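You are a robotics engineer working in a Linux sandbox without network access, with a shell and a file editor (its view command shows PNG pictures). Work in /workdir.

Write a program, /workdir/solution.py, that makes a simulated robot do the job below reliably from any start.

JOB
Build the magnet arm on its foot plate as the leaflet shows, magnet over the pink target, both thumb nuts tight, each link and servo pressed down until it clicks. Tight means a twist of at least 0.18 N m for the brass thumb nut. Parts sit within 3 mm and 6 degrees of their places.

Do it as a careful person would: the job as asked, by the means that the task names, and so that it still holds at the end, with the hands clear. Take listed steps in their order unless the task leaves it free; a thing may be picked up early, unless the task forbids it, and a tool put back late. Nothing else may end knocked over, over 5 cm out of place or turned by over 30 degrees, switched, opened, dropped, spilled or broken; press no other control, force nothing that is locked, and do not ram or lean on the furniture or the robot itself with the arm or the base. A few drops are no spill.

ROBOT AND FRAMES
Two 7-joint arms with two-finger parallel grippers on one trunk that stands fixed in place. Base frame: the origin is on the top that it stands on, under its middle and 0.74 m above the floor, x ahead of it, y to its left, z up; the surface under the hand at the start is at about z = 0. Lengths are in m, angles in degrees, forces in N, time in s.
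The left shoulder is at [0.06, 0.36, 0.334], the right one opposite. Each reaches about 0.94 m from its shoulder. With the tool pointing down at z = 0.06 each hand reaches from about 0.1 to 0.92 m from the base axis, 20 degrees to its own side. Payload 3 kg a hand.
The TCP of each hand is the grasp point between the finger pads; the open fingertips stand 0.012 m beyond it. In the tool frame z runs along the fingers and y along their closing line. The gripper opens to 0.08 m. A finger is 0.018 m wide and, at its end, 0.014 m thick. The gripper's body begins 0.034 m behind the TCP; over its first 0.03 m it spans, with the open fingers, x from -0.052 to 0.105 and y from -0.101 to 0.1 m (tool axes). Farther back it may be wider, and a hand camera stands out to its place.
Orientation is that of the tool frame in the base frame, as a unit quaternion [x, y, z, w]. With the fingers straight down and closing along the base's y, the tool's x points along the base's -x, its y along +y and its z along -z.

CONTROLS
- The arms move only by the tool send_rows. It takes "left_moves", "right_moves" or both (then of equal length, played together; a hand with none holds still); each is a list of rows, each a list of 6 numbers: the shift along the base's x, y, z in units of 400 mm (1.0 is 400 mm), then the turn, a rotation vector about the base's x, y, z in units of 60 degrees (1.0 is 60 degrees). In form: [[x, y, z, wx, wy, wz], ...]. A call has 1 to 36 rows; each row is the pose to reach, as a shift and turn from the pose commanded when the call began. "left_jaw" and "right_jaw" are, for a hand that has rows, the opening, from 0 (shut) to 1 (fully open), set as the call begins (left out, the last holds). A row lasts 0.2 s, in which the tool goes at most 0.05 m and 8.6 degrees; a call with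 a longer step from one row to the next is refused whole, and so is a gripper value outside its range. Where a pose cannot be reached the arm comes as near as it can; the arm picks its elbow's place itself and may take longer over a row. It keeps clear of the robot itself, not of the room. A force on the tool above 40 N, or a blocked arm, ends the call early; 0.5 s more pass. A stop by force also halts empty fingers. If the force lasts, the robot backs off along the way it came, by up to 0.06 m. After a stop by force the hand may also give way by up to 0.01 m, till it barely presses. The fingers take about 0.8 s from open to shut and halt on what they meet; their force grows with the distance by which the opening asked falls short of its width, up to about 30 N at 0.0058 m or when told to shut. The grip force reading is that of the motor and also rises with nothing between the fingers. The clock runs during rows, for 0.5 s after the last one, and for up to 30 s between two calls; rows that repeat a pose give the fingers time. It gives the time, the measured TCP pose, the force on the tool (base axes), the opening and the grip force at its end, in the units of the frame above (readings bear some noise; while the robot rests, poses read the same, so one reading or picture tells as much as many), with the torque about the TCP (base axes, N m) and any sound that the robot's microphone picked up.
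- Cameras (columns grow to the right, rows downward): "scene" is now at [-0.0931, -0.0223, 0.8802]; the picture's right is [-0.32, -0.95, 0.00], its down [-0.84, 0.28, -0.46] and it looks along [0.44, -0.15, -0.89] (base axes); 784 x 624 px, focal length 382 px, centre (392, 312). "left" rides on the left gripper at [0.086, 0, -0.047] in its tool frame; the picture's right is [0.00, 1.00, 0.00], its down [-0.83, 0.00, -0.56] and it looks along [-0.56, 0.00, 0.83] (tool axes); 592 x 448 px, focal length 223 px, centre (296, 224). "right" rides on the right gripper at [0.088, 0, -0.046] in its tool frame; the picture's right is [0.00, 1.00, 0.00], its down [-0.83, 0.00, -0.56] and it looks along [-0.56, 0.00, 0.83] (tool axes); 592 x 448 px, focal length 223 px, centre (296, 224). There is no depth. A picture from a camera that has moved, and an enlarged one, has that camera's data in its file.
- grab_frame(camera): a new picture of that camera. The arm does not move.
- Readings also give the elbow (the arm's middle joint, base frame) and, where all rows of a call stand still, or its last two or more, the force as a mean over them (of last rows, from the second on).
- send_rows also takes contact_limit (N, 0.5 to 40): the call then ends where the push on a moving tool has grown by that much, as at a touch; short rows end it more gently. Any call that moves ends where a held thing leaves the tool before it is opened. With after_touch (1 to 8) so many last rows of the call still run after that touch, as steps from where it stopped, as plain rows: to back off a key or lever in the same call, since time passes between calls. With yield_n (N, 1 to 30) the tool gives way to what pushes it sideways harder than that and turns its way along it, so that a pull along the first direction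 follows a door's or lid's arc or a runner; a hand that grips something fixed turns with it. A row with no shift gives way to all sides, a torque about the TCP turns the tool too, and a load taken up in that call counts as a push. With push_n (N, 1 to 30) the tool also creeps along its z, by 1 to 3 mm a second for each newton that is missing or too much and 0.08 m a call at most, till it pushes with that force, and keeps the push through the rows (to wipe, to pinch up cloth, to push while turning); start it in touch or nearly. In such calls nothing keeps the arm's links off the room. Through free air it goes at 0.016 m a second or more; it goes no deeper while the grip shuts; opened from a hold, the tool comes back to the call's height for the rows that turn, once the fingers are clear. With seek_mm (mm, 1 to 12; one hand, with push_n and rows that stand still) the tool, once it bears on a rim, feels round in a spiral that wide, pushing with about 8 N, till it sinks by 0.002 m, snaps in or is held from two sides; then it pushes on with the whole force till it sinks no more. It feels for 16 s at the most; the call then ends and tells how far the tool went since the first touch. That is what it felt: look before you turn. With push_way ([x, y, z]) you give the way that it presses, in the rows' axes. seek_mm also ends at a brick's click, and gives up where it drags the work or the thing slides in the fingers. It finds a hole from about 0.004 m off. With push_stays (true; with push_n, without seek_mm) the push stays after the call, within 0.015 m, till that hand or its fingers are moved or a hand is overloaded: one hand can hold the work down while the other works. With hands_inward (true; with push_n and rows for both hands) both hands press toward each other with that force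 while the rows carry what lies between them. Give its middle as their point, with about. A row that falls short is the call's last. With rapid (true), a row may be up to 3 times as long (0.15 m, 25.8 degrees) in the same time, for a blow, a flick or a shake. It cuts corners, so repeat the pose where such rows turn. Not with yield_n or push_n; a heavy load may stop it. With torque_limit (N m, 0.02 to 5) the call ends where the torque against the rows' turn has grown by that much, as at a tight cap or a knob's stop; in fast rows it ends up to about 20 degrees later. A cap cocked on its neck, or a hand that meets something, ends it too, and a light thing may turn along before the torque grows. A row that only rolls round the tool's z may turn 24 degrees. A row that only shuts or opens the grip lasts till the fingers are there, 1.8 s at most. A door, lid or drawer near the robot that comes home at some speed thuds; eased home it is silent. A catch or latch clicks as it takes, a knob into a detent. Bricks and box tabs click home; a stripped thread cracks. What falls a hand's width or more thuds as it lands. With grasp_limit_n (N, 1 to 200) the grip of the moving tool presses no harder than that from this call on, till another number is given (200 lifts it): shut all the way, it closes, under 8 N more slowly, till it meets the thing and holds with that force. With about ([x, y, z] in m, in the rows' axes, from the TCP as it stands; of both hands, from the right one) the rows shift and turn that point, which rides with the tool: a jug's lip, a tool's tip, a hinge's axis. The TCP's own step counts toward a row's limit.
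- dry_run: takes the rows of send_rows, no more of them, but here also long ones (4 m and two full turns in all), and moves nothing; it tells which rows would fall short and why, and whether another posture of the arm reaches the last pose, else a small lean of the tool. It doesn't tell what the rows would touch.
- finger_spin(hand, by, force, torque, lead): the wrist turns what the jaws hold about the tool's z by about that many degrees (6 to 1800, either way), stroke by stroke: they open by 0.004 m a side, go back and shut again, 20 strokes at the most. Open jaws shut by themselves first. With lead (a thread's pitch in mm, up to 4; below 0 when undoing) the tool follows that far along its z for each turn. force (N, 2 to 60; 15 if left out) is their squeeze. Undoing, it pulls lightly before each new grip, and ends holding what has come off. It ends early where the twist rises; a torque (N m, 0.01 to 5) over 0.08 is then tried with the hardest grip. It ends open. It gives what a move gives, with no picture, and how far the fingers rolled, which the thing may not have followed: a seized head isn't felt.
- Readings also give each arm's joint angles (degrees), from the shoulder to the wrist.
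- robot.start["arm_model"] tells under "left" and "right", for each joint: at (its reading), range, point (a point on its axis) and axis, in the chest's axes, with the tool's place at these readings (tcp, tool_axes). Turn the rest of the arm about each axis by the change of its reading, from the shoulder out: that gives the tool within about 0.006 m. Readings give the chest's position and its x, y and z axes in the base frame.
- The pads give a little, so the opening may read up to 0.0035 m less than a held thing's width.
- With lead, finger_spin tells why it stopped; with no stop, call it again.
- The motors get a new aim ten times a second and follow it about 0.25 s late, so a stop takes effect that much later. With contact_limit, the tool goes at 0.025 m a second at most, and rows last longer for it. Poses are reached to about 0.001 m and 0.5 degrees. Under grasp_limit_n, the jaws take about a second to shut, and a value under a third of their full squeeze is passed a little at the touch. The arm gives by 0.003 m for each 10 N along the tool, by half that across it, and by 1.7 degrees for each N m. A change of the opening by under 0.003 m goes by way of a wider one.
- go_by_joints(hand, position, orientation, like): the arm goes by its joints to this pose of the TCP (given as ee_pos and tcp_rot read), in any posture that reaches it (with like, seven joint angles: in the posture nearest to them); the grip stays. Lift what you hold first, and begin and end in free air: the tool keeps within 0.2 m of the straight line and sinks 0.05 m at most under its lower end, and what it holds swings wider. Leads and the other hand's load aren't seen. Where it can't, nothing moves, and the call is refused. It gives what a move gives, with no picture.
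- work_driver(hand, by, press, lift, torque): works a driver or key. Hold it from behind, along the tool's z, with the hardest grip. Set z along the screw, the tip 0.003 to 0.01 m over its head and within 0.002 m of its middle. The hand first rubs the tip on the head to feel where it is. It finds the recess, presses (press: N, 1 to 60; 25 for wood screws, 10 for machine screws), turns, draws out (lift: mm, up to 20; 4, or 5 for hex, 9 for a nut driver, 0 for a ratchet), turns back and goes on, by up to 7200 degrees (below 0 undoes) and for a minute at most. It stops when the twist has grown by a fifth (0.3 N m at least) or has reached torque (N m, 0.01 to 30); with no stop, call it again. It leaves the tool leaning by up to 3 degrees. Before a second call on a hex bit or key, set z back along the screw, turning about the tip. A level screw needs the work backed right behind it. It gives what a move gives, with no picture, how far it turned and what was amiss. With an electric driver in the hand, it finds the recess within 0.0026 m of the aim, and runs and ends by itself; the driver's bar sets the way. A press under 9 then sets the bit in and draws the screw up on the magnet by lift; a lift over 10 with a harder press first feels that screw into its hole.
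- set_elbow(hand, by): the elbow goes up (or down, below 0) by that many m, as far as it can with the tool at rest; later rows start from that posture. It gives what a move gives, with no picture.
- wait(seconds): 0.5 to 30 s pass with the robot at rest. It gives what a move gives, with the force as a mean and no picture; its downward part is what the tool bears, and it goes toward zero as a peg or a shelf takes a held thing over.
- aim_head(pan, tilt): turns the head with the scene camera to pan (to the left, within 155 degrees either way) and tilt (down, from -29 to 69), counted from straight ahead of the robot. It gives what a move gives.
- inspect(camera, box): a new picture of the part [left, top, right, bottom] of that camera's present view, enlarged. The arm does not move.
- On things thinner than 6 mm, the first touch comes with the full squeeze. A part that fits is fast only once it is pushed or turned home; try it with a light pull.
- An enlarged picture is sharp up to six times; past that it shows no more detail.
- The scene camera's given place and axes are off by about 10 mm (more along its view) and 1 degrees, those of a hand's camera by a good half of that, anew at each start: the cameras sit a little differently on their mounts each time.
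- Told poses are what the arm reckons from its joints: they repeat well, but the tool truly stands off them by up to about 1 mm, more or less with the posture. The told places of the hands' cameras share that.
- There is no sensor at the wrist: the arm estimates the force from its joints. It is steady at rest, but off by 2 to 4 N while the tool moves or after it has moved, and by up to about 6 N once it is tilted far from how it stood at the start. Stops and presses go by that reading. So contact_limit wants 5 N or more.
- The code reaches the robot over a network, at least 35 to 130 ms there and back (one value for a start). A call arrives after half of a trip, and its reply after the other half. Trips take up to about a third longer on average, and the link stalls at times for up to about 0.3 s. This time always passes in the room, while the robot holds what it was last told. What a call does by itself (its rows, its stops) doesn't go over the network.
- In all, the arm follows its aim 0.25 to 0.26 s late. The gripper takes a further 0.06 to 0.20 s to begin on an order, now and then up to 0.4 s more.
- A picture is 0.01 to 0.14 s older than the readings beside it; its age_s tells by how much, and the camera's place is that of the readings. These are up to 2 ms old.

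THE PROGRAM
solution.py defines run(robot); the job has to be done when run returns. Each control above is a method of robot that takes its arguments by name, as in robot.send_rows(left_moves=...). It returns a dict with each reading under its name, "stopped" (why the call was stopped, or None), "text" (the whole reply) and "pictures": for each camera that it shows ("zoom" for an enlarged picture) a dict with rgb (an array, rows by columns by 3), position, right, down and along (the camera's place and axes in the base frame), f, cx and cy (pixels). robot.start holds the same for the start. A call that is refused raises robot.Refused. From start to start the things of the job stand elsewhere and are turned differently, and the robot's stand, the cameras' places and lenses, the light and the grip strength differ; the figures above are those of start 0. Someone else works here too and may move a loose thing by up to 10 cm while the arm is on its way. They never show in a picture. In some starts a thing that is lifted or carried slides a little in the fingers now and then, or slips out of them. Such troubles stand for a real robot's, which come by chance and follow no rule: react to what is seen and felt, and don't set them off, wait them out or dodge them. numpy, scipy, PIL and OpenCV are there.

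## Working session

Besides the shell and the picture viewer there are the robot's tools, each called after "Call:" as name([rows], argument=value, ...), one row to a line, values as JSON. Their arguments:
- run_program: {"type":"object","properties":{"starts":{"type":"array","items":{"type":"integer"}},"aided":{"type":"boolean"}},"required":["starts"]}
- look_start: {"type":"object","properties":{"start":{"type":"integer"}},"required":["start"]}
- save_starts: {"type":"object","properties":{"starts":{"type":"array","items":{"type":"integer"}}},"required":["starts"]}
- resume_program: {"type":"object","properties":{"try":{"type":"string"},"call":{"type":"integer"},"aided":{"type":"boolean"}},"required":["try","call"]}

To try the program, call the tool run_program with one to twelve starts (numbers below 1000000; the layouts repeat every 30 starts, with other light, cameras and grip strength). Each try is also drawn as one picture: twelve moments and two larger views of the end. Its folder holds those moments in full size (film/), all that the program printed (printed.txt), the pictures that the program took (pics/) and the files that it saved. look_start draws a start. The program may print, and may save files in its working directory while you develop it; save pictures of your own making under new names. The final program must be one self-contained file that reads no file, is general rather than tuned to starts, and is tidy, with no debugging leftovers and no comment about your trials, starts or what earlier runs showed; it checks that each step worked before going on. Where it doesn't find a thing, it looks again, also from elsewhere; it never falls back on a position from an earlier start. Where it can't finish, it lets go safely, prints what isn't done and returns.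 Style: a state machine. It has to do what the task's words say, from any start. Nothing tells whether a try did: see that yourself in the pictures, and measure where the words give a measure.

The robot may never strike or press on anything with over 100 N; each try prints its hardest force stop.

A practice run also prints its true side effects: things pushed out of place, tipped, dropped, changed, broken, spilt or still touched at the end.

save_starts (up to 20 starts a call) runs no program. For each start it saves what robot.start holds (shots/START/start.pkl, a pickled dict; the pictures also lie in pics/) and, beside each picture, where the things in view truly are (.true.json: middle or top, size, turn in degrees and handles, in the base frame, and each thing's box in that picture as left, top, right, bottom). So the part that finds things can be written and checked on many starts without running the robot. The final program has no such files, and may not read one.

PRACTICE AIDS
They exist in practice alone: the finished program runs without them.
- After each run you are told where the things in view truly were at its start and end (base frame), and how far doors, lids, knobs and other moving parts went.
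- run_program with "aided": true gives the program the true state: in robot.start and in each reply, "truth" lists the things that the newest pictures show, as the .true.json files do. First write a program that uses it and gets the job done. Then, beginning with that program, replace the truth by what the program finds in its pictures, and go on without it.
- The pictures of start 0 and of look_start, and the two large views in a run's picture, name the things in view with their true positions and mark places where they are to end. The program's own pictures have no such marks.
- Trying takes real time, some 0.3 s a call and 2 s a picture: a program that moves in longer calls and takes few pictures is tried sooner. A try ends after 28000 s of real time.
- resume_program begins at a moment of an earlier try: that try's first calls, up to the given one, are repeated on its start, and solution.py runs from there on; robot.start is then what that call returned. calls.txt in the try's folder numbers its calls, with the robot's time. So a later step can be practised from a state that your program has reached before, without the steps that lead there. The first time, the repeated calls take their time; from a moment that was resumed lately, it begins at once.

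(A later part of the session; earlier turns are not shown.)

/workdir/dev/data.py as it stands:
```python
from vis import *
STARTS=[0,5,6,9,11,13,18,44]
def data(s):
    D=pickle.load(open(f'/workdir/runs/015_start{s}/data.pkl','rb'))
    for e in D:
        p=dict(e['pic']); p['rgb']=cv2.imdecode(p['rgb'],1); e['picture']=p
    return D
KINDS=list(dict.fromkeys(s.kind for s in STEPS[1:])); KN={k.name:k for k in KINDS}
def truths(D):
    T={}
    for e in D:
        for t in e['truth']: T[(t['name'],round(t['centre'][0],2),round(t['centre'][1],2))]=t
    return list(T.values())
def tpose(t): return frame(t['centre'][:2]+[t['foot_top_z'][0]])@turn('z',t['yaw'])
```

```bash
cd /workdir; cat src/g_rig.py; cat src/j_scene.py
```

```text
# ---------------------------------------------------------------- the robot's controls

class Trouble(Exception):
    """Something did not go as planned; the state machine looks again and decides anew."""


class Mishap(Trouble):
    """Trouble that is not the plan's fault: a thing was moved, or it slipped."""


class Refusal(Trouble):
    """The robot would not make a move, and nothing has moved."""


class Rig:
    """The robot's calls, with its newest readings."""

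    def __init__(self, robot):
        self.robot, self.readings, self.clicks, self.loosened = robot, robot.start, 0, False
        chest = frame(robot.start["chest position"], np.array(robot.start["chest axes"]).T)
        self.arms = [Arm(self, hand, chest) for hand in SIDES]
        self.head = Head(self, "scene")
        self.feet = np.concatenate([arm_foot(arm.kinematics) for arm in self.arms])

    def call(self, control, **arguments):
        try:
            reply = getattr(self.robot, control)(**arguments)
        except self.robot.Refused as refusal:
            DEV[0].call(control, arguments, None)  #D
            raise Refusal(f"{control} was refused: {refusal}") from None
        DEV[0].call(control, arguments, reply)  #D
        if "clock" in reply:
            self.readings = reply
        heard = " ".join(line for line in reply["text"].splitlines() if line.startswith("heard"))
        self.clicks += "snap" in heard or "click" in heard
        self.loosened |= "pop" in heard
        return reply

    def body(self):
        links = [arm_links(arm.kinematics, arm.joints, arm.width) for arm in self.arms]
        return np.concatenate([MAST, self.feet] + links)

    def other(self, arm):
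        return next(other for other in self.arms if other is not arm)


class Camera:
    """A camera, with the correction that its told pose needs."""

    def __init__(self, rig, name):
        self.rig, self.name, self.correction, self.load = rig, name, np.eye(4), None
        self.lens = View(rig.readings["pictures"][name])

    def told(self):
        return self.lens.told

    def blinkers(self):
        """What rides along with the camera and hides things from it."""
        return []

    def look(self, points=None, margin=0.0):
        """A new picture, enlarged on some points if given."""
        if points is None:
            return View(self.rig.call("grab_frame", camera=self.name)["pictures"][self.name], self.correction)
        self.lens.pose = self.told() @ self.correction
        box = [int(round(edge)) for edge in self.lens.box_around(points, margin)]
        return View(self.rig.call("inspect", camera=self.name, box=box)["pictures"]["zoom"], self.correction)


class Head(Camera):
    def aim(self, pan, tilt):
        self.rig.call("aim_head", pan=pan, tilt=tilt)
        self.lens = self.look()


@dataclass
class Load:
    """What a hand holds: its kind, its pose in the tool frame and its width between the pads."""
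    kind: Kind
    pose: np.ndarray
    width: float


class Arm(Camera):
    """One arm with its gripper and camera. `trail` holds the postures that it came by, the latest first."""

    def __init__(self, rig, hand, chest):
        super().__init__(rig, hand)
        self.kinematics = Kinematics(rig.readings["arm_model"][hand], chest)
        self.mount = inverse(self.pose) @ self.lens.told
        self.trail = []

    def read(self, name):
        return np.array(self.rig.readings[f"{self.name}_{name}"])

    @property
    def pose(self):
        return frame(self.read("ee_pos"), Rotation.from_quat(self.read("tcp_rot")).as_matrix())

    @property
    def joints(self):
        return self.read("joint angles")

    @property
    def width(self):
        return float(self.read("grip_width"))

    @property
    def parked(self):
        return np.abs(self.joints - PARKED).max() < 12

    @property
    def held(self):
        return Thing(self.load.kind, self.pose @ self.load.pose)

    def told(self):
        return self.pose @ self.mount

    def lens_at(self, tool):
        """The camera as it would stand at a pose of the tool."""
        self.lens.pose = tool @ self.mount @ self.correction
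        return self.lens

    def blinkers(self, pose=None):
        return [Thing(Kind("fingers", "black", 2, Fingers(self.width)), self.pose if pose is None else pose)]

    def move(self, control, **arguments):
        """Runs a control that moves the arm, and tells why it was stopped, if it was."""
        if not self.trail or np.abs(self.joints - self.trail[0]).max() > 3:
            self.trail = [self.joints] + self.trail[:15]
        stopped = self.rig.call(control, **arguments)["stopped"] or ""
        if self.load and ("left the tool" in stopped or self.width < self.load.width - 4 * MM):
            kind, self.load = self.load.kind, None
            raise Mishap(f"the {kind.name} slipped out of the {self.name} hand")
        return stopped

    def moves(self, rows):
        """Rows of shifts (m) and rotation vectors (radians) in the base's axes, as the robot takes them."""
        return {f"{self.name}_moves": (np.array(rows) / np.repeat([0.4, math.pi / 3], 3)).tolist()}

    def can_reach(self, pose):
        rows = np.linspace(0, 1, 5)[1:, None] * self.way_to(pose)
        return "fall short" not in self.rig.call("dry_run", **self.moves(rows))["text"]

    def rows(self, rows, jaw=None, **options):
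        options.update(self.moves(rows))
        if jaw is not None:
            options[f"{self.name}_jaw"] = float(np.clip(jaw / 0.08, 0, 1))
        return self.move("send_rows", **options)

    def stay(self, count, **options):
        return self.rows(np.zeros((count, 6)), **options)

    def jaws(self, width):
        self.stay(1, jaw=width)

    def way_to(self, pose):
        here = self.pose
        return np.r_[pose[:3, 3] - here[:3, 3], Rotation.from_matrix(pose[:3, :3] @ here[:3, :3].T).as_rotvec()]

    def shift(self, way, speed=0.15, **options):
        """Goes straight by a shift and turn."""
        way = np.r_[way, 0, 0, 0][:6]
        count = max(1, math.ceil(np.linalg.norm(way[:3]) / (0.2 * speed)), math.ceil(np.linalg.norm(way[3:]) / 0.14))
        pieces = math.ceil(count / 36)
        shares = np.linspace(0, 1 / pieces, math.ceil(count / pieces) + 1)[1:]
        for _ in range(pieces):
            stopped = self.rows(shares[:, None] * way, **options)
            if stopped:
                break
        return stopped

    def glide(self, pose, speed=0.15):
        """Goes straight through free air to a pose."""
        stopped = self.shift(self.way_to(pose), speed)
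        distance, angle = gap(self.pose, pose)
        if stopped or distance > 0.012 or angle > 5:
            raise Trouble(f"the {self.name} hand did not get through: {stopped}")

    def trim(self, pose, point):
        """Nudges the tool until it is turned as at `pose` and a point that rides with it stands over its place."""
        for _ in range(4):
            way = np.r_[(carry(pose, point) - carry(self.pose, point)) * (1, 1, 0), 0, 0, self.way_to(pose)[5]]
            if np.linalg.norm(way[:2]) < 0.3 * MM and abs(way[5]) < 0.005:
                break
            self.shift(0.6 * way)

    def wrist_room(self):
        """How far the wrist can freely roll clockwise and anticlockwise, in degrees."""
        kinematics, wrist = self.kinematics, self.joints[6]
        room = np.array([kinematics.high[6] - wrist, wrist - kinematics.low[6]]) - 45
        return room if kinematics.axis[6] @ kinematics.tool[:3, 2] > 0 else room[::-1]

    def roll(self, degrees, per_row=23.5, sink=0.0, **options):
        """Rolls the tool clockwise about its fingers, after a small step along them."""
        along = self.pose[:3, 2]
        angles = np.radians(np.linspace(0, degrees, 1 + math.ceil(abs(degrees) / per_row)))
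        return self.rows([np.r_[sink * along, angle * along] for angle in angles[0 if sink else 1:]], **options)

    def swing(self, joints, pose):
        """Goes by the joints to a posture."""
        stopped = self.move("go_by_joints", hand=self.name, position=pose[:3, 3].tolist(), like=joints.tolist(),
                            orientation=Rotation.from_matrix(pose[:3, :3]).as_quat().tolist())
        if stopped:
            raise Trouble(f"the {self.name} arm was stopped: {stopped}")


# ---------------------------------------------------------------- what is where

class Scene:
    """What the robot knows of the table. `built` follows STEPS, so it begins with the plate.
    `fallen` holds the kinds that may no longer stand upright on the table.
    `caution` scales the margins that are kept around things."""

    def __init__(self):
        self.walls, self.caution = Walls(), 1.0
        self.leaflets, self.built, self.loose, self.fallen = [], [], [], set()
        self.clutter = np.zeros((0, 4))
        self.bare = np.zeros(Ground.PLACES.shape[:2], bool)

    @property
    def things(self):
        return self.leaflets + self.built + self.loose

    def missing(self):
        """The kinds of the parts that are still needed and whose place is not known."""
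        kinds = [step.kind for step in STEPS[len(self.built):]]
        for thing in self.loose:
            if thing.kind in kinds:
                kinds.remove(thing.kind)
        return kinds

    def forget(self, thing):
        self.loose = [other for other in self.loose if other is not thing]

    def seat(self, number):
        """Where the part of a step is to stand."""
        step = STEPS[number]
        return (self.built[step.on].pose if step.on < len(self.built) else self.seat(step.on)) @ step.seat

    def step_of(self, thing):
        return next((n for n in range(len(self.built), len(STEPS)) if STEPS[n].kind is thing.kind), len(STEPS))

    def over_seat(self, thing):
        """How high a part that counts as loose stands over its seat; infinite if it does not stand there.
        The joints' play lets a seat stray the more, the farther out on the arm it is."""
        number = self.step_of(thing)
        if number != len(self.built) or not thing.upright:
            return math.inf
        *aside, height = thing.pose[:3, 3] - self.seat(number)[:3, 3]
        play = 3 * MM + 0.025 * math.dist(thing.pose[:2, 3], self.built[0].pose[:2, 3]) * (number >= FIRST_FRAIL)
        return height if math.hypot(*aside) < play and height > -4 * MM else math.inf

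    def has_entered(self, thing):
        return self.over_seat(thing) < (STEPS[len(self.built)].depth - 2.5) * MM

    def floors(self, eye, spot):
        """The heights of the table and of the built parts that the line from an eye to a spot passes just over."""
        cloud, heights = np.concatenate([carry(thing.pose, thing.shape.cloud) for thing in self.built]), {0.0}
        for height in np.arange(0.01, 0.27, 0.005):
            point = spot + (eye - spot) * height / eye[2]
            top = cloud[np.linalg.norm(cloud[:, :2] - point[:2], axis=1) < 0.008, 2].max(initial=0)
            if 0.004 < height - top < 0.03 and min(abs(top - other) for other in heights) > 0.008:
                heights.add(top)
        return sorted(heights)[:3]

    def obstacles(self, without=(), until=0, snug=False):
        """Spheres on everything in the way, as it will stand when the step `until` is due. A brush would knock the
        snapped parts loose, so only `snug` strokes, at a seat or at a part up there, may come close to them."""
        tower = self.built + [Thing(STEPS[n].kind, self.seat(n)) for n in range(len(self.built), until)]
        loose = [thing for thing in self.loose if thing not in without and self.step_of(thing) >= until]
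        snug = snug or any(thing.perched for thing in without)
        groups = ((tower[1:FIRST_FRAIL], 0.0), (tower[FIRST_FRAIL:], 0.0 if snug else 7 * MM),
                  (tower[:1] + loose, 2.5 * MM), (self.leaflets, 10 * MM))
        return np.concatenate([self.clutter] + [spheres(carry(thing.pose, thing.shape.cloud), self.caution * margin)
                                                for things, margin in groups for thing in things])

    def space(self, arm, without=(), until=0, least=-MM, snug=False):
        return Space(arm, self.obstacles(without, until, snug), self.walls, least)


def resting_prior(kind, pose, shift=6):
    """How far a thing that rests on the table may be from a guess of its pose."""
    if kind is PLATE:
        return stiffness(pose, (15, 15, 15), (1, 1, 4))
    return stiffness(pose, (shift, shift, 1), (0.5, 0.5, 8 if kind.folds < 360 or pose[2, 2] ** 2 < 0.9 else 0.01))


def turned(kind, pose, axis, degrees):
    """A pose turned about the thing's middle, around an axis of the base."""
    middle = carry(pose, kind.shape.middle)
    return frame(middle) @ turn(axis, degrees) @ frame(-middle) @ pose


def propped_up(kind, pose, eye):
    """Poses that look from an eye much like that of a long thing lying flat, but have one of its ends raised."""
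    size = kind.shape.high - kind.shape.low
    ends = carry(pose, kind.shape.middle + np.outer((-0.5, 0.5), size * (size == size.max())))
    for (foot, end), rise in product((ends, ends[::-1]), (0.02, 0.035, 0.052)):
        if rise < 0.7 * math.dist(foot[:2], end[:2]):
            top = end + (eye - end) * rise / (eye[2] - end[2])
            tip = frame(foot, Rotation.align_vectors([top - foot], [end - foot])[0].as_matrix()) @ frame(-foot)
            yield from (tip @ pose, frame(top - carry(tip, end)) @ tip @ pose)


def touches(thing, others, within):
    tree = cKDTree(carry(thing.pose, thing.shape.cloud))
    return any(tree.query(carry(other.pose, other.shape.cloud))[0].min() < within for other in others)


def resting_fit(view, kind, guesses, reach, others, may_lean, most=900):
    """The best fit of a thing that lies flat as in some guess, unless it clearly leans or lies higher.
    That is believed more readily where it touches another thing, and never where it would reach into the table."""
    fits = [best_fit(view, kind, [guess], reach, partial(resting_prior, kind), others, most) for guess in guesses]
    for fit, guess in zip(fits, guesses) if may_lean else ():
        fit.score -= 0.08 * max(0, abs(fit.pose[2, 3] - guess[2, 3]) / MM - 2)
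    flat = max(fits, key=merit)
    if not may_lean:
        return flat
    prior = partial(stiffness, shift=(6, 6, 5), tilt=(10, 10, 10), spinless=kind.folds == 360)
    fits = [best_fit(view, kind, [flat.pose] + [turned(kind, flat.pose, *swing) for swing in product("xy", (15, -15))],
                     reach, prior, others, most)]
    for pose in propped_up(kind, flat.pose, view.eye) if flat.score > 0.15 else ():
        if touches(Thing(kind, pose), others, 0.015):
            fit = best_fit(view, kind, [pose], reach, prior, others, most)
            fits += [fit] * int(abs(Thing(kind, fit.pose).floor - Thing(kind, flat.pose).floor) < 5 * MM)
    leaning = max(fits, key=merit)
    thing = Thing(kind, leaning.pose)
    better = leaning.score > flat.score + (0.06 if touches(thing, others, 0.009) else 0.15)
    return leaning if better and thing.floor > -3 * MM else flat


@dataclass
class Sighting:
    """A camera's told pose, and the plate's pose as fitted in that camera's frame."""
    told: np.ndarray
    seen: np.ndarray
    weight: np.ndarray


def reconcile(sightings, plate, plate_spread):
    """The correction of a camera's pose, and the plate's pose, that agree best with some sightings."""
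    floor = np.diag(np.repeat([0.3 * MM, math.radians(0.08)], 3) ** 2)
    roots = [np.linalg.cholesky(np.linalg.inv(np.linalg.inv(seen.weight + np.eye(6)) + floor)).T for seen in sightings]
    spread = np.r_[np.full(3, 0.01), np.full(3, 0.02), plate_spread * np.array([1, 1, 0.03, 0.4, 0.4, 4])]

    def misfit(x):
        back = inverse(plate @ twist(x[6:]))
        return np.concatenate([root @ untwist(back @ seen.told @ twist(x[:6]) @ seen.seen)
                               for root, seen in zip(roots, sightings)] + [x / spread])

    best = least_squares(misfit, np.zeros(12), x_scale=0.001)
    DEV[0].log("reconcile", best.x * 1000, round(best.cost, 1))  #D
    return twist(best.x[:6]), level(plate @ twist(best.x[6:] * (1, 1, 0, 1, 1, 1)))


class Finder:
    """Finds things in pictures and enters them in the scene."""

    ORDER = (YELLOW_LINK, RED_LINK, BRACKET, BASE_SERVO, SHOULDER_SERVO, ELBOW_SERVO, TURNTABLE, COIL, NUT, CORE)
    FROM_AFAR = {NUT: PLAIN_NUT}
    COLUMNS = Ground.PLACES[::5, ::5, None] + np.arange(0.01, 0.12, 0.012)[:, None] * UP

    def __init__(self, rig, scene):
        self.rig, self.scene = rig, scene
        self.empty, self.taken = np.zeros((2, *self.COLUMNS.shape[:3]), bool)

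    def landmarks(self, view):
        """Finds the leaflets, which stand before the wall ahead, and the side wall in a wide picture."""
        ground = Ground(view, self.rig.body())
        leaflets = self.scene.leaflets = ground.leaflets()
        back = max((leaflet.corners[:, 0].max() for leaflet in leaflets), default=math.inf)
        self.scene.walls = Walls(ground.right_edge(leaflets), back)
        DEV[0].log("landmarks", [(l.pose[:2, 3], heading(l.pose)) for l in leaflets], self.scene.walls.side, back)  #D

    def strips(self, first):
        """Enlarged pictures of the head's camera across the table, beginning near y = first."""
        for y in sorted(np.arange(self.scene.walls.side + 0.15, 0.5, 0.27), key=lambda y: abs(y - first)):
            yield self.rig.head.look(np.array([(x, y + side, 0) for x in (0.03, 0.53) for side in (-0.2, 0.2)]))

    def known(self, camera):
        """What is known to be in a camera's view. While the core is missing, its block is looked at afresh."""
        unsure = BLOCK if CORE in self.scene.missing() else None
        return [thing for thing in self.scene.things if thing.kind is not unsure] + camera.blinkers()

    def ground(self, camera, view):
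        ground = Ground(view, self.rig.body())
        ground.read_paints(self.scene.walls.side, self.known(camera))
        return ground

    def rests(self, kind, ground, patch):
        """The ways in which a thing that shows as a patch may be lying."""
        if kind not in self.scene.fallen:
            return [np.eye(4)]
        floors = self.scene.floors(ground.view.eye, patch.mean(0))
        return [raised(rest, floor) for floor in floors for rest in kind.rests]

    def identify(self, camera, ground, kind, looks):
        """An enlarged picture of a thing of a kind that a ground shows, and its fit there; or None.
        `looks` is the kind as it appears from afar."""
        blockers, options = self.known(camera) if kind is CORE_IN_BLOCK else self.blockers(camera, None), []
        least = 0.0 if kind in (PLATE, CORE, CORE_IN_BLOCK) else 0.3
        for patch in ground.patches(looks, self.scene.built if kind in self.scene.fallen else [])[:6]:
            guesses = [sorted(ground.guesses(looks, rest, patch), key=lambda guess: -guess[0])
                       for rest in self.rests(kind, ground, patch)]
            top = max((found[0][0] for found in guesses if found), default=-1)
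            if top > least:
                options.append((top, [pose for found in guesses for value, pose in found[:14] if value > top - 0.25]))
        for top, poses in sorted(options, key=lambda option: -option[0])[:3]:
            view = camera.look(np.concatenate([carry(pose, looks.shape.corners) for pose in poses]), 0.01)
            fit = resting_fit(view, kind, poses, 0.008 if kind is PLATE else 0.006, blockers,
                              kind in self.scene.fallen, 500)
            paint = ground.agreement(*ground.silhouette(looks.shape, fit.pose))
            spill = ground.spill(Thing(looks, fit.pose))
            DEV[0].found(camera, view, looks, fit, top=top, paint=paint, spill=spill, guesses=len(poses))  #D
            plain = fit.score - spill > 0.7 and fit.count > 120 and paint > 0.15
            painted = kind is PLATE or paint > max(least, top - 0.3)
            if plain or (painted and fit.score - spill > 0.47 and fit.count > 70):
                return view, fit
        return None

    def at_seat(self, camera, view):
        """The part that is due, if a camera sees it in its seat, standing on it or toppled on it; in a list."""
        scene = self.scene
        step, seat = STEPS[len(scene.built)], scene.seat(len(scene.built))
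        kind, mouth = step.kind, seat[2, 3] + step.depth * MM
        standing = [raised(seat, height * MM) for height in np.linspace(0, step.depth, 2 + int(step.depth / 7))]
        toppled = [kind.grounded(turned(kind, seat, axis, angle), mouth - sunk * MM)
                   for axis, angle, sunk in product("xy", (25, -25, 55, -55, 90, -90), (2, 11))]
        corners = np.concatenate([carry(pose, kind.shape.corners) for pose in standing])
        if camera is self.rig.head or view.shows(view.pixels(corners)).mean() < 0.9:
            return []
        view = camera.look(corners, 0.015)
        for guesses, shift, swing, enough in (standing, 4, 3, 0.48), (toppled, 5, 10, 0.52):
            prior = partial(stiffness, shift=(shift,) * 3, tilt=(swing, swing, swing + 2), spinless=kind is COIL)
            fit_near = partial(best_fit, view, kind, reach=1.5 * shift * MM, prior=prior, most=500,
                               blockers=self.blockers(camera, None))
            fits = [(fit_near([guess]), guess) for guess in guesses]
            near = [fit for fit, guess in fits if fit.count > 70 and gap(fit.pose, guess)[0] < 0.022]
            fit = fit_near([max(near, key=merit).pose]) if near else Fit(seat)
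            DEV[0].found(camera, view, kind, fit, seat=1)  #D
            if fit.score > enough:
                return [Thing(kind, fit.pose).laid()]
        return []

    def find(self, camera, ground, kind):
        """What a picture shows of a missing part: that part, with its block if it stands in one; or nothing."""
        scene, fallen = self.scene, kind in self.scene.fallen
        seated = fallen and kind is STEPS[len(scene.built)].kind and self.at_seat(camera, ground.view)
        if seated:
            return seated
        if kind is CORE:
            found = self.identify(camera, ground, CORE_IN_BLOCK, CORE_IN_BLOCK)
            if found:
                scene.loose = [thing for thing in scene.loose if thing.kind is not BLOCK]
                return [Thing(BLOCK, found[1].pose), Thing(CORE, raised(found[1].pose, 4 * MM))]
        found = (fallen or kind is not CORE) and self.identify(camera, ground, kind, self.FROM_AFAR.get(kind, kind))
        return [Thing(kind, found[1].pose).laid()] if found else []

    def scan(self, camera, view):
        """Looks for the missing parts in one picture, and notes where else it shows the table to be bare or taken."""
        scene = self.scene
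        ground = self.ground(camera, view)
        for kind in sorted(scene.missing(), key=self.ORDER.index):
            things = self.find(camera, ground, kind)
            if things:
                scene.loose = scene.loose + things
                ground.free &= ~grown(ground.behind(things), 3)
                apart = np.linalg.norm(scene.clutter[:, :2] - things[0].middle[:2], axis=1)
                scene.clutter = scene.clutter[apart > things[0].shape.radius + 0.01]
        scene.bare |= ground.free & ~ground.odd
        cells, odd = ground.cells(self.COLUMNS), grown(cv2.erode(ground.odd.astype(np.uint8), np.ones((5, 5))), 5)
        self.empty |= (ground.free & ~odd)[cells]
        self.taken |= (ground.free & odd & ~grown(ground.behind(scene.things), 8))[cells]

    def map_clutter(self):
        """Enters all else that stands on the table, as columns that no picture looks through."""
        points = self.COLUMNS[np.logical_and.accumulate(~self.empty & self.taken[..., :1], axis=2)]
        known = np.r_[self.scene.obstacles(), MAST, self.rig.feet]
        distance, nearest = cKDTree(known[:, :2]).query(points[:, :2])
        self.scene.clutter = spheres(points[distance > known[nearest, 3] + 0.015], 0.008)

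    def blockers(self, camera, thing):
        held = [camera.held] if camera.load else []
        return [other for other in self.scene.things if other is not thing] + held + camera.blinkers()

    def refit(self, camera, view, thing, reach, doubt=False):
        """The best fit of a loose thing near its known pose; in doubt also in the poses that look much like it."""
        kind, fallen, turns = thing.kind, thing.kind in self.scene.fallen, [np.eye(4)]
        if doubt and kind is CORE:
            turns.append(turn("z", 30))
        elif doubt:
            turns = [twin for twin in kind.twins if fallen or tilt(twin) < 1]
        guesses = [kind.grounded(thing.pose @ motion, thing.floor) for motion in turns]
        return resting_fit(view, kind, guesses, reach, self.blockers(camera, thing), fallen)

    def drop_the_moved(self, camera, view):
        """Forgets the loose parts that a picture should show plainly and does not."""
        for thing in self.scene.loose:
            points = carry(thing.pose, thing.shape.cloud)
            plain = view.shows(view.pixels(points)) & ~hidden_by(self.blockers(camera, thing), points, view.eye)
            if thing.kind not in (BLOCK, CORE) and plain.mean() > 0.85 and view.scale(thing.middle) > 700:
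                fit = self.refit(camera, view, thing, 0.005)
                DEV[0].found(camera, view, thing.kind, fit, neighbour=1)  #D
                if fit.score < 0.33:
                    self.scene.forget(thing)
```

```bash
cd /workdir; sed -n 415,460p runs/039_start245/calls.txt; ls runs/039_start245; cat runs/039_start245/printed.txt; cat dev/lg.sh; cat dev/r1.py; cat dev/p1.py
```

```text
415 668.3 s send_rows
416 668.4 s grab_frame
417 669.2 s inspect
418 683.9 s send_rows
419 686.6 s go_by_joints
420 686.7 s grab_frame
421 687.3 s inspect
422 689.1 s dry_run
423 690.3 s send_rows
424 690.4 s inspect
425 692.0 s send_rows
426 694.0 s send_rows
427 695.2 s send_rows
428 696.5 s send_rows
429 698.1 s send_rows
430 700.5 s go_by_joints
431 704.3 s go_by_joints
432 705.3 s send_rows
433 705.4 s inspect
434 707.3 s send_rows
435 708.1 s send_rows
436 709.9 s send_rows
437 710.0 s inspect
438 710.9 s send_rows
439 712.7 s send_rows
440 714.1 s send_rows
441 715.1 s send_rows
442 716.5 s send_rows
443 716.6 s inspect
444 718.5 s go_by_joints
445 720.1 s go_by_joints
446 721.7 s go_by_joints
447 721.8 s inspect
448 730.7 s send_rows
449 733.5 s go_by_joints
450 736.1 s go_by_joints
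451 737.2 s send_rows
452 737.3 s grab_frame
453 737.5 s inspect
454 738.1 s dry_run
455 739.4 s send_rows
456 739.5 s inspect
457 740.6 s send_rows
458 742.6 s send_rows
459 743.6 s send_rows
460 744.8 s send_rows
calls.txt
film
film.png
pics
printed.txt
solution.py
Stopped because the yellow link is not to be found. Not done: yellow link, blue magnet bracket, red magnet coil, steel magnet core.
# lg.sh run from to
awk -v a=${2:-0} -v b=${3:-99999} '$1>=a && $1<=b' /workdir/runs/$1/log.txt | grep -v "neighbour\| top \|reconcile\|== \(GRASP\|ALIGN\|INSERT\|PRESS\|RELEASE\|CHOOSE\|APPROACH\|RECOVER\|TIGHTEN\)\| sight " | sed -e 's/; the commanded pose now lies.*got//' -e 's/the force on the tool changed by as much as was asked/TOUCH/' -e 's/ at \[[^]]*\] [-0-9.]* / /' -e 's/stopped in row/row/' -e 's/ px.mm / x/' -e 's/ score / /' -e 's/   */ /g' -e 's/brass thumb //' -e 's/ magnet / /' -e "s/'//g" | cut -c1-${4:-210}
def run(robot): drive(robot,stop=lambda job,state: state is State.RECOVER and len(DEV[0].troubles)>6)
from data import *
import json,sys,time
from multiprocessing import Pool
def truth(s):
    T={}
    for c in ('scene','left','right'):
        for t in json.load(open(f'/workdir/shots/{s}/pics/000_{c}.true.json'))['things']: T[(t['name'],tuple(t['centre']))]=t
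    if s in STARTS: return truths(data(s))
    return list(T.values())
class Fake:
    class Refused(Exception): pass
    def __init__(s,st): s.det=0; s.start=dict(st); s.r=dict(st,stopped=None,text=''); s.n=0
    def put(s,h,T,j): s.r=dict(s.r); s.r[h+'_ee_pos']=T[:3,3]; s.r[h+'_tcp_rot']=Rotation.from_matrix(T[:3,:3]).as_quat(); s.r[h+'_joint angles']=j; return s.r
    def go_by_joints(s,hand,position,orientation,like): s.n+=1; return s.put(hand,frame(position,Rotation.from_quat(orientation).as_matrix()),np.array(like))
    def send_rows(s,**k):
        for a in s.rig.arms:
            if a.name+'_moves' in k:
                w=np.array(k[a.name+'_moves'][-1])*np.repeat([.4,math.pi/3],3); T=a.pose; T=frame(T[:3,3]+w[:3],Rotation.from_rotvec(w[3:]).as_matrix()@T[:3,:3]); J=a.kinematics.postures(T); G,ok=a.kinematics.glide(a.joints,T)
                if ok[0] and (G>a.kinematics.low+2).all() and (G<a.kinematics.high-2).all(): J=G
                if not len(J): raise s.Refused('unreachable')
                s.put(a.name,T,J[np.abs(J-a.joints).max(1).argmin()])
                if a.name+'_jaw' in k: s.r[a.name+'_grip_width']=k[a.name+'_jaw']*.08
        return s.r
def world(s):
    R=Fake(pickle.load(open(f'/workdir/shots/{s}/start.pkl','rb'))); j=Job(R); R.rig=j.rig; sc=j.scene; T=truth(s)
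    for a in j.rig.arms: a.glide(raised(a.pose,.08))
    j.park_both()
    ly=[t for t in T if t['name']=='magnet arm leaflet'][0]['centre'][1]; ty=pickle.load(open('ty.pkl','rb'))[s]
    sc.built=[Thing(PLATE,frame([.355,ty,0])@turn('z',-90))]; sc.walls=Walls(ty-.61,.70); sc.wall=ty-.61; sc.bare[:]=(Ground.X[:,None]>0.0)&(Ground.X[:,None]<.6)&(Ground.Y>sc.wall)&(Ground.Y<.5)
    for t in T:
        if t['name'] in KN: sc.loose.append(Thing(KN[t['name']],tpose(t)))
        elif 'wood' in t['name']: sc.loose.append(Thing(BLOCK,tpose(t)))
        elif 'leaflet' in t['name']: sc.leaflets.append(Thing(CARD,tpose(t)@frame([0,-.0965,0])))

    return j,R
OFF=.168
_g=Space.grow
def grow(s,*a): s.arm.rig.robot.det+=1; return _g(s,*a)
Space.grow=grow
def one(s):
    j,R=world(s); sc=j.scene; out=[]; t0=time.process_time(); fails=0
    while len(sc.built)<len(STEPS):
        n=len(sc.built)
        if STEPS[n].kind in sc.missing() and not any(t.kind is STEPS[n].kind for t in sc.loose): sc.built.append(Thing(STEPS[n].kind,sc.seat(n))); out.append('-'); continue
        p=None
        try:
            R.det=0; j.choose(); p=j.plan; a,th,g=p.arm,p.thing,p.grip
            j.free_space(a); pose,acc=j.pick_access(sc.space(a,[th])); a.jaws(g.opening); sc.space(a).travel(acc.far,acc.joints); a.glide(pose)
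            a.jaws(g.width); sc.forget(th); a.load=Load(th.kind,inverse(g.pose),g.width); a.shift(lift_of(th.kind)*UP); sp=sc.space(a); j.tries=1; sp.travel(*j.sight_line()); a.glide(j.tool_at_goal()); j.let_go(Thing(th.kind,p.goal))
            (sc.built if p.step else sc.loose).append(Thing(th.kind,p.goal))
            lean=round(math.degrees(math.acos(min(1,-g.pose[2,2]))))
            out.append(f"{'' if p.step else 'MOVE'}{th.kind.name.split()[0][:4]}:{a.name[0]}{p.cost:.0f}"+(f'/{lean}' if lean else '')+(f'~{R.det}' if R.det else ''))
        except Trouble as e:
            out.append(f'[{STEPS[n].kind.name}: {e}]'); fails+=1
            if p:
                j.planner.dislike(p); p.arm.load=None
                if p.thing not in sc.loose: sc.loose.append(p.thing)
                p.arm.shift(.05*UP)
            if not p or fails>6:
                sc.forget([t for t in sc.loose if t.kind is STEPS[n].kind][0]); sc.built.append(Thing(STEPS[n].kind,sc.seat(n)))
        if len(out)>30: break
    return f'{s} {time.process_time()-t0:.0f}s hops {R.n} '+' '.join(out)
if __name__=='__main__':
    if sys.argv[1:]==['off']:
        C=pickle.load(open('cams.pkl','rb'))
        for s in STARTS: print(C[s]['plate'][:2,3],C[s]['plate'][1,3]-[t for t in truths(data(s)) if t['name']=='magnet arm leaflet'][0]['centre'][1])
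    else:
      with Pool(2) as p:
        for r in p.imap(one,[int(a) for a in sys.argv[1:]] or range(20)): print(r,flush=True)
```

View /tmp/m2.png

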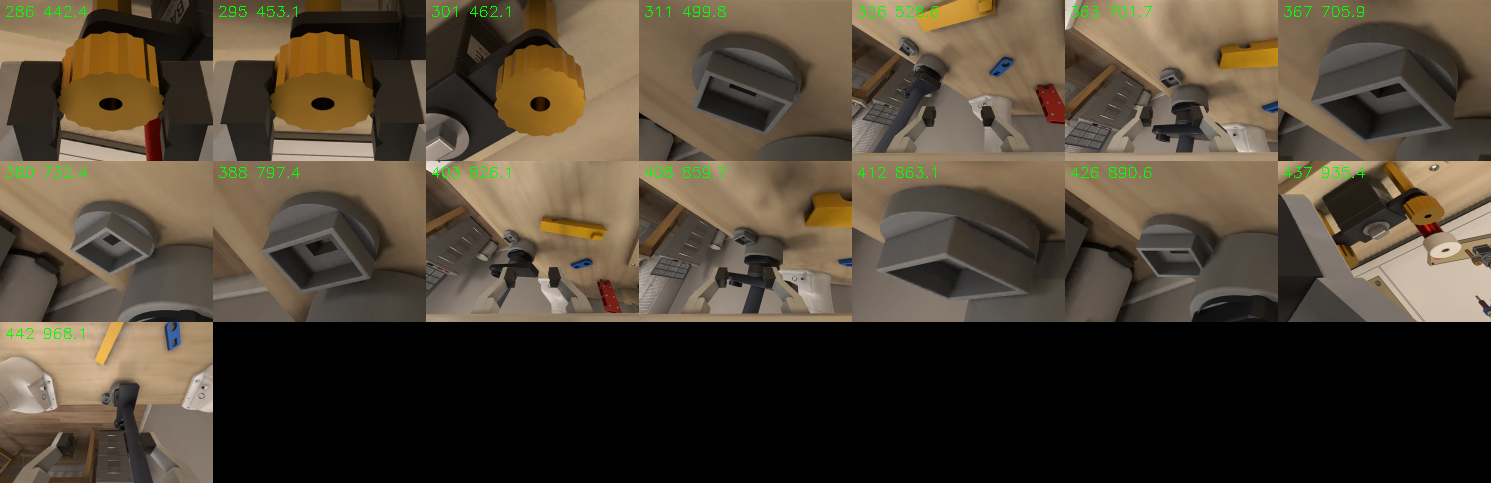

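```bash
cd /workdir; grep -l "pop" runs/*/log.txt | head -30; for f in $(grep -l "pop" runs/*/log.txt); do echo $f; grep -B6 "pop" $f | cut -c1-230 | head -9; done 2>/dev/null | tail -90
```

```text
runs/024_start36/log.txt
runs/024_start40/log.txt
runs/030_start68/log.txt
runs/031_start100/log.txt
runs/031_start109/log.txt
runs/034_start100/log.txt
runs/036_start169/log.txt
runs/024_start36/log.txt
379 538s PLAN MOVE yellow link right grip 56 yaw 90 lean 0 cost 11.9 from [0.453,-0.074] to [0.44,-0.43,0.]
379 538s == APPROACH (cpu 2.7)
386 550s  fit right yellow link score 0.84 n460 px/mm 1.2 at [0.453,-0.074,0.018] 101.4 tilt 0.6 err [0.7,1.,0.2] yaw 0.4 neighbour 1
387 550s  fit right yellow link score 0.88 n1381 px/mm 3.2 at [0.453,-0.074,0.018] 101.4 tilt 0.6 err [0.8,1.1,0.2] yaw 0.4
390 553s  fit right yellow link score 0.86 n1326 px/mm 3.4 at [0.453,-0.074,0.018] 101.4 tilt 0.4 err [1.1,0.8,0.3] yaw 0.4
390 553s == GRASP (cpu 1.5)
392 556s    send_rows {'contact_limit': 9} None heard: pop
runs/024_start40/log.txt
467 644s  fit right yellow link score 0.94 n683 px/mm 3.6 at [0.198,-0.158,0.019] 13.8 tilt 0.4 err [0.3,-0.3,1.1] yaw -0.2
467 644s == GRASP (cpu 1.9)
469 646s    down off [0.254,-0.435,0.142] 0.6deg F [1.5,-0.6,0.] T [0.08,0.4,0.01] w 39.6
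470 648s    shut off [0.254,-0.535,0.142] 0.6deg F [1.8,-0.7,0.5] T [0.12,0.44,0.03] w 28.4 0.0288
471 649s == ALIGN 
471 649s sight [0.11,0.17,0.01,0.01]
474 655s    go_by_joints {'hand': 'right'} None heard: pop
runs/030_start68/log.txt
502 770s    send_rows {'contact_limit': 12} stopped in row 5 (right hand): the force on the tool changed by as much as was asked; the commanded pose now lies on the row's line, as far along as the tool got
502 770s    drag off [-6.6,13.5,-5.4] 0.8deg F [2.5,-0.7,-0.9] T [0.09,-0.03,0.18] w 0.0
503 772s    send_rows {'contact_limit': 12} stopped in row 3 (right hand): the force on the tool changed by as much as was asked; the commanded pose now lies on the row's line, as far along as the tool got
503 772s    drag off [-6.8,13.4,-4.6] 1.0deg F [1.9,-0.7,-1.1] T [0.02,0.,0.11] w 0.0
504 773s    send_rows {'contact_limit': 12} stopped in row 3 (right hand): the force on the tool changed by as much as was asked; the commanded pose now lies on the row's line, as far along as the tool got
504 773s    drag off [-7.3,14.2,-4.8] 1.4deg F [4.7,-0.8,0.3] T [0.2,0.47,0.3] w 0.0
505 775s    send_rows {} None heard: pop
runs/031_start100/log.txt
582 878s  fit right blue magnet bracket score 0.77 n658 px/mm 2.9 at [0.354,-0.087,0.238] -89.6 tilt 0.0 err [-0.57,0.297,0.596] yaw 0.4 moved [-0.9,0.3,1.1,0.3,0.6,5.4]
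582 878s == INSERT (cpu 1.5)
586 883s  fit right red magnet coil score 0.64 n313 px/mm 6.2 at [0.354,-0.107,0.278] -59.7 tilt 0.1 err [-0.8,-0.6,1.5] yaw 14.3 moved [0.3,0.1,-0.4,-1.5,2.6,0.5]
588 885s    over off [-0.2,0.2,45.3] rot [0.013,0.081,-0.043] F [-0.3,1.4,0.3] T [-0.07,-0.11,0.33] w 25.5
589 886s    send_rows {'contact_limit': 6} stopped in row 5 (right hand): the force on the tool changed by as much as was asked; the commanded pose now lies on the row's line, as far along as the tool got
589 886s    mouth off [0.5,0.2,40.5] rot [0.013,0.081,-0.043] F [-0.6,0.9,0.7] T [0.06,-0.14,0.17] w 25.5
590 898s    send_rows {'push_n': 8, 'seek_mm': 3, 'push_way': [0, 0, -1]} stopped in row 2 (right hand): it sank and bears again, or is held from two sides; the commanded pose is now the measured one heard: pop
runs/031_start109/log.txt
580 852s  fit left red magnet coil score 0.65 n399 px/mm 6.0 at [0.39,-0.108,0.039] -0.0 tilt 1.1 err [0.893,-0.577,0.322] yaw 8.0
580 852s == GRASP (cpu 1.9)
582 856s    down off [-0.2,-0.,-1.] 0.2deg F [-0.5,-0.1,2.6] T [-0.08,-0.33,-0.09] w 38.8
583 857s    shut off [-0.195,0.08,-0.914] 0.2deg F [-0.4,0.1,3.1] T [-0.05,-0.33,-0.11] w 25.8 0.027
584 858s == ALIGN 
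584 858s sight [-0.9,-0.85,-0.83,-0.82,-0.81,-0.81]
585 861s    send_rows {} None heard: pop, pop, pop, thud
runs/034_start100/log.txt
1058 1398s    send_rows {'contact_limit': 5} stopped in row 9 (left hand): the force on the tool changed by as much as was asked; the commanded pose now lies on the row's line, as far along as the tool got
1059 1401s    f6 off [0.,-0.5,-47.4] 0.2deg F [0.5,-2.9,6.3] T [0.08,0.06,0.06] w 0.0
1060 1404s    f8 off [0.2,-1.1,-47.7] 0.3deg F [0.3,-0.8,7.9] T [0.08,0.11,0.06] w 0.0
1061 1406s    f10 off [0.3,-1.2,-47.9] 0.3deg F [-0.4,-2.2,9.8] T [0.13,0.07,0.11] w 0.0
1062 1409s    f12 off [0.4,-1.5,-48.2] 0.3deg F [0.5,-2.9,11.6] T [0.22,0.18,0.11] w 0.0
1063 1411s    f14 off [0.,-1.6,-48.7] 0.4deg F [1.,-3.2,14.4] T [0.15,0.18,0.02] w 0.0
1064 1414s    send_rows {'push_n': 17, 'push_way': [0, 0, -1]} None heard: pop, thud
runs/036_start169/log.txt
626 940s  fit left red magnet coil score 0.74 n141 px/mm 4.8 at [0.354,-0.108,0.228] -90.0 tilt 1.0 err [0.1,0.5,1.1] yaw 14.0 moved [0.7,0.7,1.5,14.8,-9.,0.1]
626 940s == INSERT 
630 943s  fit left steel magnet core score 0.69 n93 px/mm 10.3 at [0.348,-0.103,0.322] 152.6 tilt 2.6 err [-1.,-0.8,-3.6] yaw 0.6 truetilt 4 moved [0.2,-0.2,-0.5,9.1,59.2,9.5]
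635 949s    over off [-0.1,1.3,76.6] rot [-0.468,-0.053,0.021] F [0.8,-0.5,-3.5] T [0.,0.38,-0.24] w 13.0
636 951s    mouth off [1.5,-0.8,70.2] rot [-0.331,0.069,-0.04] F [0.5,-2.1,1.8] T [-0.08,0.17,-0.27] w 13.0
636 951s == PRESS 
637 952s    send_rows {'contact_limit': 6} stopped in row 2 (left hand): the force on the tool changed by as much as was asked; the commanded pose now lies on the row's line, as far along as the tool got heard: pop, thud
```

```bash
cd /workdir; for f in runs/0[23]*/log.txt; do awk -v f=$f '/PLAN|plan /&&/elbow/{p=$0; on=1} on&&/slide/{print f, substr(p,1,150); print "      ", substr($0,1,220); on=0}' $f; done | tail -70
```

```text
runs/035_start125/log.txt 404 593s PLAN elbow servo right grip 2 lean 15>15 tilt 0>0>0 cost 16.1 short 0.0 caution 1.0 from [0.472,-0.079] to [0.354,-0.07,0.185]
       433 627s    slide off [0.171,0.093,0.725] rot [0.351,-0.28,0.221] F [1.7,0.6,-0.8] T [0.3,0.07,0.21] w 29.4
runs/035_start126/log.txt 419 649s PLAN elbow servo left grip 14 lean 1>0 tilt 1>0>0 cost 14.8 short 0.0 caution 1.0 from [0.278,-0.3] to [0.354,0.03,0.185]
       448 683s    slide off [-0.292,0.143,0.654] rot [-0.201,-0.393,0.245] F [-0.8,-0.6,-0.4] T [0.,0.01,0.05] w 30.6
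runs/035_start129/log.txt 426 612s PLAN elbow servo right grip 24 lean 45>45 tilt 0>0>0 cost 21.7 short 0.0 caution 1.0 from [0.293,-0.4] to [0.353,-0.17,0.185]
       453 641s    slide off [-0.1,1.8,-0.3] rot [0.354,0.321,-0.233] F [-3.4,2.7,-1.4] T [0.09,-0.22,0.37] w 30.2
runs/035_start131/log.txt 415 611s PLAN elbow servo right grip 3 lean 15>15 tilt 0>0>0 cost 17.4 short 0.0 caution 1.0 from [0.435,-0.294] to [0.354,-0.17,0.185]
       441 639s    slide off [0.396,-0.307,-0.025] rot [-0.027,-0.024,-0.022] F [0.6,-0.6,-1.5] T [0.27,-0.08,-0.07] w 29.6
runs/035_start132/log.txt 400 587s PLAN elbow servo left grip 0 lean 0>0 tilt 0>0>0 cost 4.2 short 0.0 caution 1.0 from [0.335,-0.285] to [0.355,0.03,0.185]
       423 612s    slide off [-0.3,-0.,1.4] rot [0.787,-0.172,-0.172] F [0.4,0.3,0.1] T [-0.04,0.21,0.01] w 29.7
runs/035_start134/log.txt 447 676s PLAN elbow servo left grip 0 lean -1>0 tilt 1>0>0 cost 3.8 short 0.0 caution 1.0 from [0.232,-0.149] to [0.354,-0.02,0.185]
       473 703s    slide off [-0.1,-0.5,1.4] rot [0.123,-0.148,0.1] F [-1.1,-0.1,-2.] T [-0.25,-0.13,0.] w 29.7
runs/035_start135/log.txt 407 583s PLAN elbow servo left grip 0 lean -0>0 tilt 2>0>0 cost 1.9 short 0.0 caution 1.0 from [0.353,0.029] to [0.353,0.03,0.185]
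       421 603s    slide off [-1.4,-0.7,1.2] rot [-0.3,-0.7,1.2] F [0.5,2.4,0.9] T [-0.36,-0.03,-0.19] w 29.4
runs/035_start137/log.txt 396 598s PLAN elbow servo left grip 18 lean -15>-15 tilt 0>0>0 cost 11.5 short 0.0 caution 1.0 from [0.165,-0.237] to [0.355,0.031,0.185]
       418 624s    slide off [0.1,-0.6,1.2] rot [-0.093,-0.098,0.085] F [1.2,-1.7,-1.8] T [0.03,-0.01,-0.18] w 30.4
runs/035_start138/log.txt 465 695s PLAN elbow servo left grip 1 lean -0>0 tilt 0>0>0 cost 2.1 short 0.0 caution 1.0 from [0.369,-0.242] to [0.354,0.03,0.185]
       489 723s    slide off [-0.093,-0.225,0.705] rot [-0.338,-0.031,-0.056] F [-2.1,0.8,-1.2] T [0.05,-0.39,-0.07] w 29.6
runs/036_start150/log.txt 597 934s PLAN elbow servo right grip p308 lean 19>-60 tilt 79>0>0 cost 20.4 short 0.0 caution 1.0 from [0.319,0.088] to [0.353,-0.17,0.185]
       623 975s    slide off [-1.1,-0.1,1.] rot [0.002,-0.381,0.485] F [-2.7,-0.2,0.] T [-0.09,-0.13,0.34] w 29.7
runs/036_start151/log.txt 66 127s PLAN MOVE elbow servo left grip 0 lean 0>0 tilt 0>0>0 cost 1.6 short 0.0 caution 1.0 from [0.452,0.031] to [0.4,0.41,0.]
       116 211s    slide off [-0.133,0.001,0.591] rot [0.128,-0.088,-0.269] F [-0.1,-1.3,1.3] T [0.01,0.2,-0.11] w 31.9
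runs/036_start151/log.txt 516 833s PLAN elbow servo right grip 0 lean -0>0 tilt 0>0>0 cost 5.1 short 0.0 caution 1.0 from [0.299,0.23] to [0.354,0.03,0.185]
       570 905s    slide off [0.446,-0.483,0.757] rot [-0.06,0.245,-0.068] F [1.2,1.3,0.7] T [-0.1,0.05,0.07] w 28.4
runs/036_start153/log.txt 371 571s PLAN elbow servo left grip 0 lean 0>0 tilt 0>0>0 cost 2.1 short 0.0 caution 1.0 from [0.346,-0.198] to [0.353,0.08,0.185]
       393 596s    slide off [-0.672,-0.115,0.355] rot [0.083,-0.058,0.06] F [-0.3,0.9,-1.5] T [-0.11,-0.05,-0.06] w 29.5
runs/036_start154/log.txt 395 622s PLAN elbow servo left grip 9 lean -30>-30 tilt 0>0>0 cost 27.9 short 0.0 caution 1.0 from [0.242,-0.452] to [0.354,0.03,0.186]
       422 654s    slide off [-0.1,-0.7,1.2] rot [-0.227,-0.3,-0.099] F [-2.2,0.3,1.5] T [0.24,0.09,0.1] w 29.6
runs/036_start155/log.txt 62 124s PLAN MOVE elbow servo left grip 0 lean -0>0 tilt 0>0>0 cost 1.3 short 0.0 caution 1.0 from [0.472,-0.079] to [0.4,0.23,0.]
       132 219s    slide off [-0.398,0.297,-0.062] rot [-0.153,0.086,0.072] F [0.1,0.6,3.1] T [0.06,0.15,0.07] w 13.2
runs/036_start155/log.txt 470 706s PLAN elbow servo left grip 0 lean -0>0 tilt 0>0>0 cost 5.0 short 0.0 caution 1.0 from [0.398,0.229] to [0.354,-0.07,0.185]
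       493 739s    slide off [0.09,-0.035,0.894] rot [0.229,-0.045,0.004] F [1.2,2.3,-0.8] T [-0.37,0.18,-0.16] w 29.5
runs/036_start157/log.txt 378 568s PLAN elbow servo right grip 0 lean -0>0 tilt 0>0>0 cost 4.3 short 0.0 caution 1.0 from [0.464,-0.087] to [0.354,0.03,0.185]
       408 602s    slide off [-0.1,-0.,1.6] rot [0.447,0.304,0.189] F [-0.7,-0.1,-3.1] T [-0.07,0.17,0.05] w 29.6
runs/036_start158/log.txt 461 684s PLAN elbow servo right grip 0 lean 0>0 tilt 0>0>0 cost 6.3 short 0.0 caution 1.0 from [0.355,-0.072] to [0.354,0.031,0.185]
       490 725s    slide off [0.2,0.1,1.4] rot [0.854,-0.102,0.251] F [0.8,0.4,-0.1] T [0.02,0.12,-0.08] w 29.5
runs/036_start160/log.txt 444 696s PLAN elbow servo left grip 0 lean -0>0 tilt 0>0>0 cost 6.8 short 0.0 caution 1.0 from [0.337,-0.378] to [0.354,0.029,0.185]
       474 733s    slide off [-0.615,0.128,0.412] rot [0.039,0.081,0.03] F [-0.6,1.4,-1.1] T [0.02,0.25,-0.03] w 29.4
runs/036_start163/log.txt 463 746s PLAN elbow servo left grip 0 lean 0>0 tilt 0>0>0 cost 2.4 short 0.0 caution 1.0 from [0.226,-0.043] to [0.354,0.081,0.185]
       489 776s    slide off [0.3,-0.2,3.4] rot [-0.305,0.171,-0.111] F [0.,0.1,-1.3] T [0.24,-0.26,0.08] w 29.6
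runs/036_start164/log.txt 434 641s PLAN elbow servo left grip 0 lean 1>0 tilt 1>0>0 cost 5.5 short 0.0 caution 1.0 from [0.232,-0.146] to [0.354,-0.02,0.186]
       459 675s    slide off [-0.1,-0.2,1.7] rot [0.58,-0.09,0.053] F [-0.1,1.3,0.4] T [-0.1,0.06,-0.04] w 29.6
runs/036_start166/log.txt 408 619s PLAN elbow servo left grip 0 lean 0>0 tilt 0>0>0 cost 5.4 short 0.0 caution 1.0 from [0.417,-0.154] to [0.354,0.029,0.185]
       434 646s    slide off [-0.649,0.276,0.005] rot [0.264,0.004,0.103] F [-3.4,1.1,-1.9] T [0.,-0.47,0.13] w 29.6
runs/036_start169/log.txt 404 639s PLAN elbow servo left grip 0 lean 0>0 tilt 0>0>0 cost 2.8 short 0.0 caution 1.0 from [0.233,-0.074] to [0.354,0.03,0.185]
       432 673s    slide off [0.05,-0.239,0.89] rot [0.387,0.065,0.096] F [1.2,-0.8,-3.] T [-0.01,0.,-0.08] w 29.7
runs/037_start188/log.txt 404 630s PLAN elbow servo left grip 0 lean -0>0 tilt 0>0>0 cost 2.1 short 0.0 caution 1.0 from [0.311,-0.199] to [0.353,0.03,0.185]
       429 657s    slide off [0.2,0.3,1.5] rot [0.404,-0.053,0.179] F [0.5,-1.3,-1.9] T [0.14,0.06,-0.1] w 29.7
runs/037_start189/log.txt 424 635s PLAN elbow servo right grip 25 lean 45>45 tilt 0>0>0 cost 21.1 short 0.0 caution 1.0 from [0.294,-0.4] to [0.354,-0.17,0.185]
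       451 664s    slide off [-0.1,1.5,-0.3] rot [-0.227,-0.35,0.075] F [-0.8,0.2,0.9] T [0.5,0.02,0.63] w 30.2
runs/037_start190/log.txt 476 716s PLAN elbow servo left grip 0 lean -0>0 tilt 0>0>0 cost 6.3 short 0.0 caution 1.0 from [0.337,-0.378] to [0.354,0.03,0.185]
       505 750s    slide off [0.098,-0.062,0.739] rot [0.238,0.041,0.367] F [-1.1,0.2,1.3] T [0.06,-0.37,0.18] w 29.7
runs/037_start191/log.txt 358 538s PLAN elbow servo right grip 3 lean 15>15 tilt 0>0>0 cost 16.7 short 0.0 caution 1.0 from [0.434,-0.296] to [0.355,-0.17,0.185]
       384 567s    slide off [0.232,-0.045,-0.306] rot [-0.334,0.032,0.261] F [1.1,-2.3,1.1] T [-0.25,0.26,-0.36] w 29.7
runs/037_start192/log.txt 372 574s PLAN elbow servo left grip 0 lean 0>0 tilt 0>0>0 cost 8.6 short 0.0 caution 1.0 from [0.276,-0.307] to [0.354,0.03,0.185]
       452 670s    slide off [0.3,0.9,1.6] rot [-0.135,-0.057,-0.254] F [-2.5,-1.2,-0.7] T [0.33,-0.2,-0.07] w 28.5
runs/037_start193/log.txt 364 562s PLAN elbow servo left grip 0 lean 0>0 tilt 0>0>0 cost 2.3 short 0.0 caution 1.0 from [0.226,-0.044] to [0.354,0.08,0.185]
       390 592s    slide off [0.9,-0.3,1.1] rot [0.201,-0.127,-0.118] F [2.5,0.9,1.8] T [-0.16,0.46,0.04] w 29.6
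runs/037_start194/log.txt 408 588s PLAN elbow servo left grip 0 lean -1>0 tilt 1>0>0 cost 4.1 short 0.0 caution 1.0 from [0.232,-0.149] to [0.352,-0.019,0.185]
       433 614s    slide off [0.599,0.061,0.637] rot [0.211,-0.13,0.053] F [0.,-1.,0.3] T [0.04,-0.2,0.16] w 29.3
runs/037_start195/log.txt 391 587s PLAN elbow servo left grip 15 lean 0>0 tilt 0>0>0 cost 9.9 short 0.0 caution 1.0 from [0.444,-0.143] to [0.355,0.029,0.185]
       414 614s    slide off [0.,-0.9,1.1] rot [-0.057,0.175,-0.01] F [-2.2,0.8,1.3] T [-0.26,-0.08,0.04] w 30.4
runs/037_start196/log.txt 381 574s PLAN elbow servo left grip 0 lean 0>0 tilt 0>0>0 cost 7.0 short 0.0 caution 1.0 from [0.418,-0.153] to [0.354,0.031,0.185]
       407 603s    slide off [-0.163,-0.827,0.58] rot [0.565,0.34,-0.254] F [-0.4,-0.6,0.5] T [0.04,-0.07,-0.05] w 29.7
runs/037_start197/log.txt 389 582s PLAN elbow servo left grip 18 lean -15>-15 tilt 1>0>0 cost 12.2 short 0.0 caution 1.0 from [0.162,-0.236] to [0.354,0.03,0.185]
       414 614s    slide off [0.1,-0.7,1.] rot [0.032,0.043,-0.128] F [0.,-1.,-2.2] T [-0.06,-0.09,0.02] w 30.4
runs/037_start198/log.txt 362 565s PLAN elbow servo left grip 1 lean -0>0 tilt 0>0>0 cost 2.1 short 0.0 caution 1.0 from [0.367,-0.242] to [0.354,0.03,0.186]
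       387 594s    slide off [0.025,-0.212,0.424] rot [0.037,-0.105,0.117] F [0.4,0.7,0.] T [-0.2,-0.14,-0.15] w 29.7
runs/037_start199/log.txt 374 584s PLAN elbow servo left grip 0 lean -0>0 tilt 1>0>0 cost 5.8 short 0.0 caution 1.0 from [0.251,-0.131] to [0.353,0.03,0.185]
       396 614s    slide off [-1.3,-0.4,0.3] rot [-0.223,-0.098,0.086] F [-0.7,0.2,-4.5] T [-0.08,0.1,0.06] w 29.7
```

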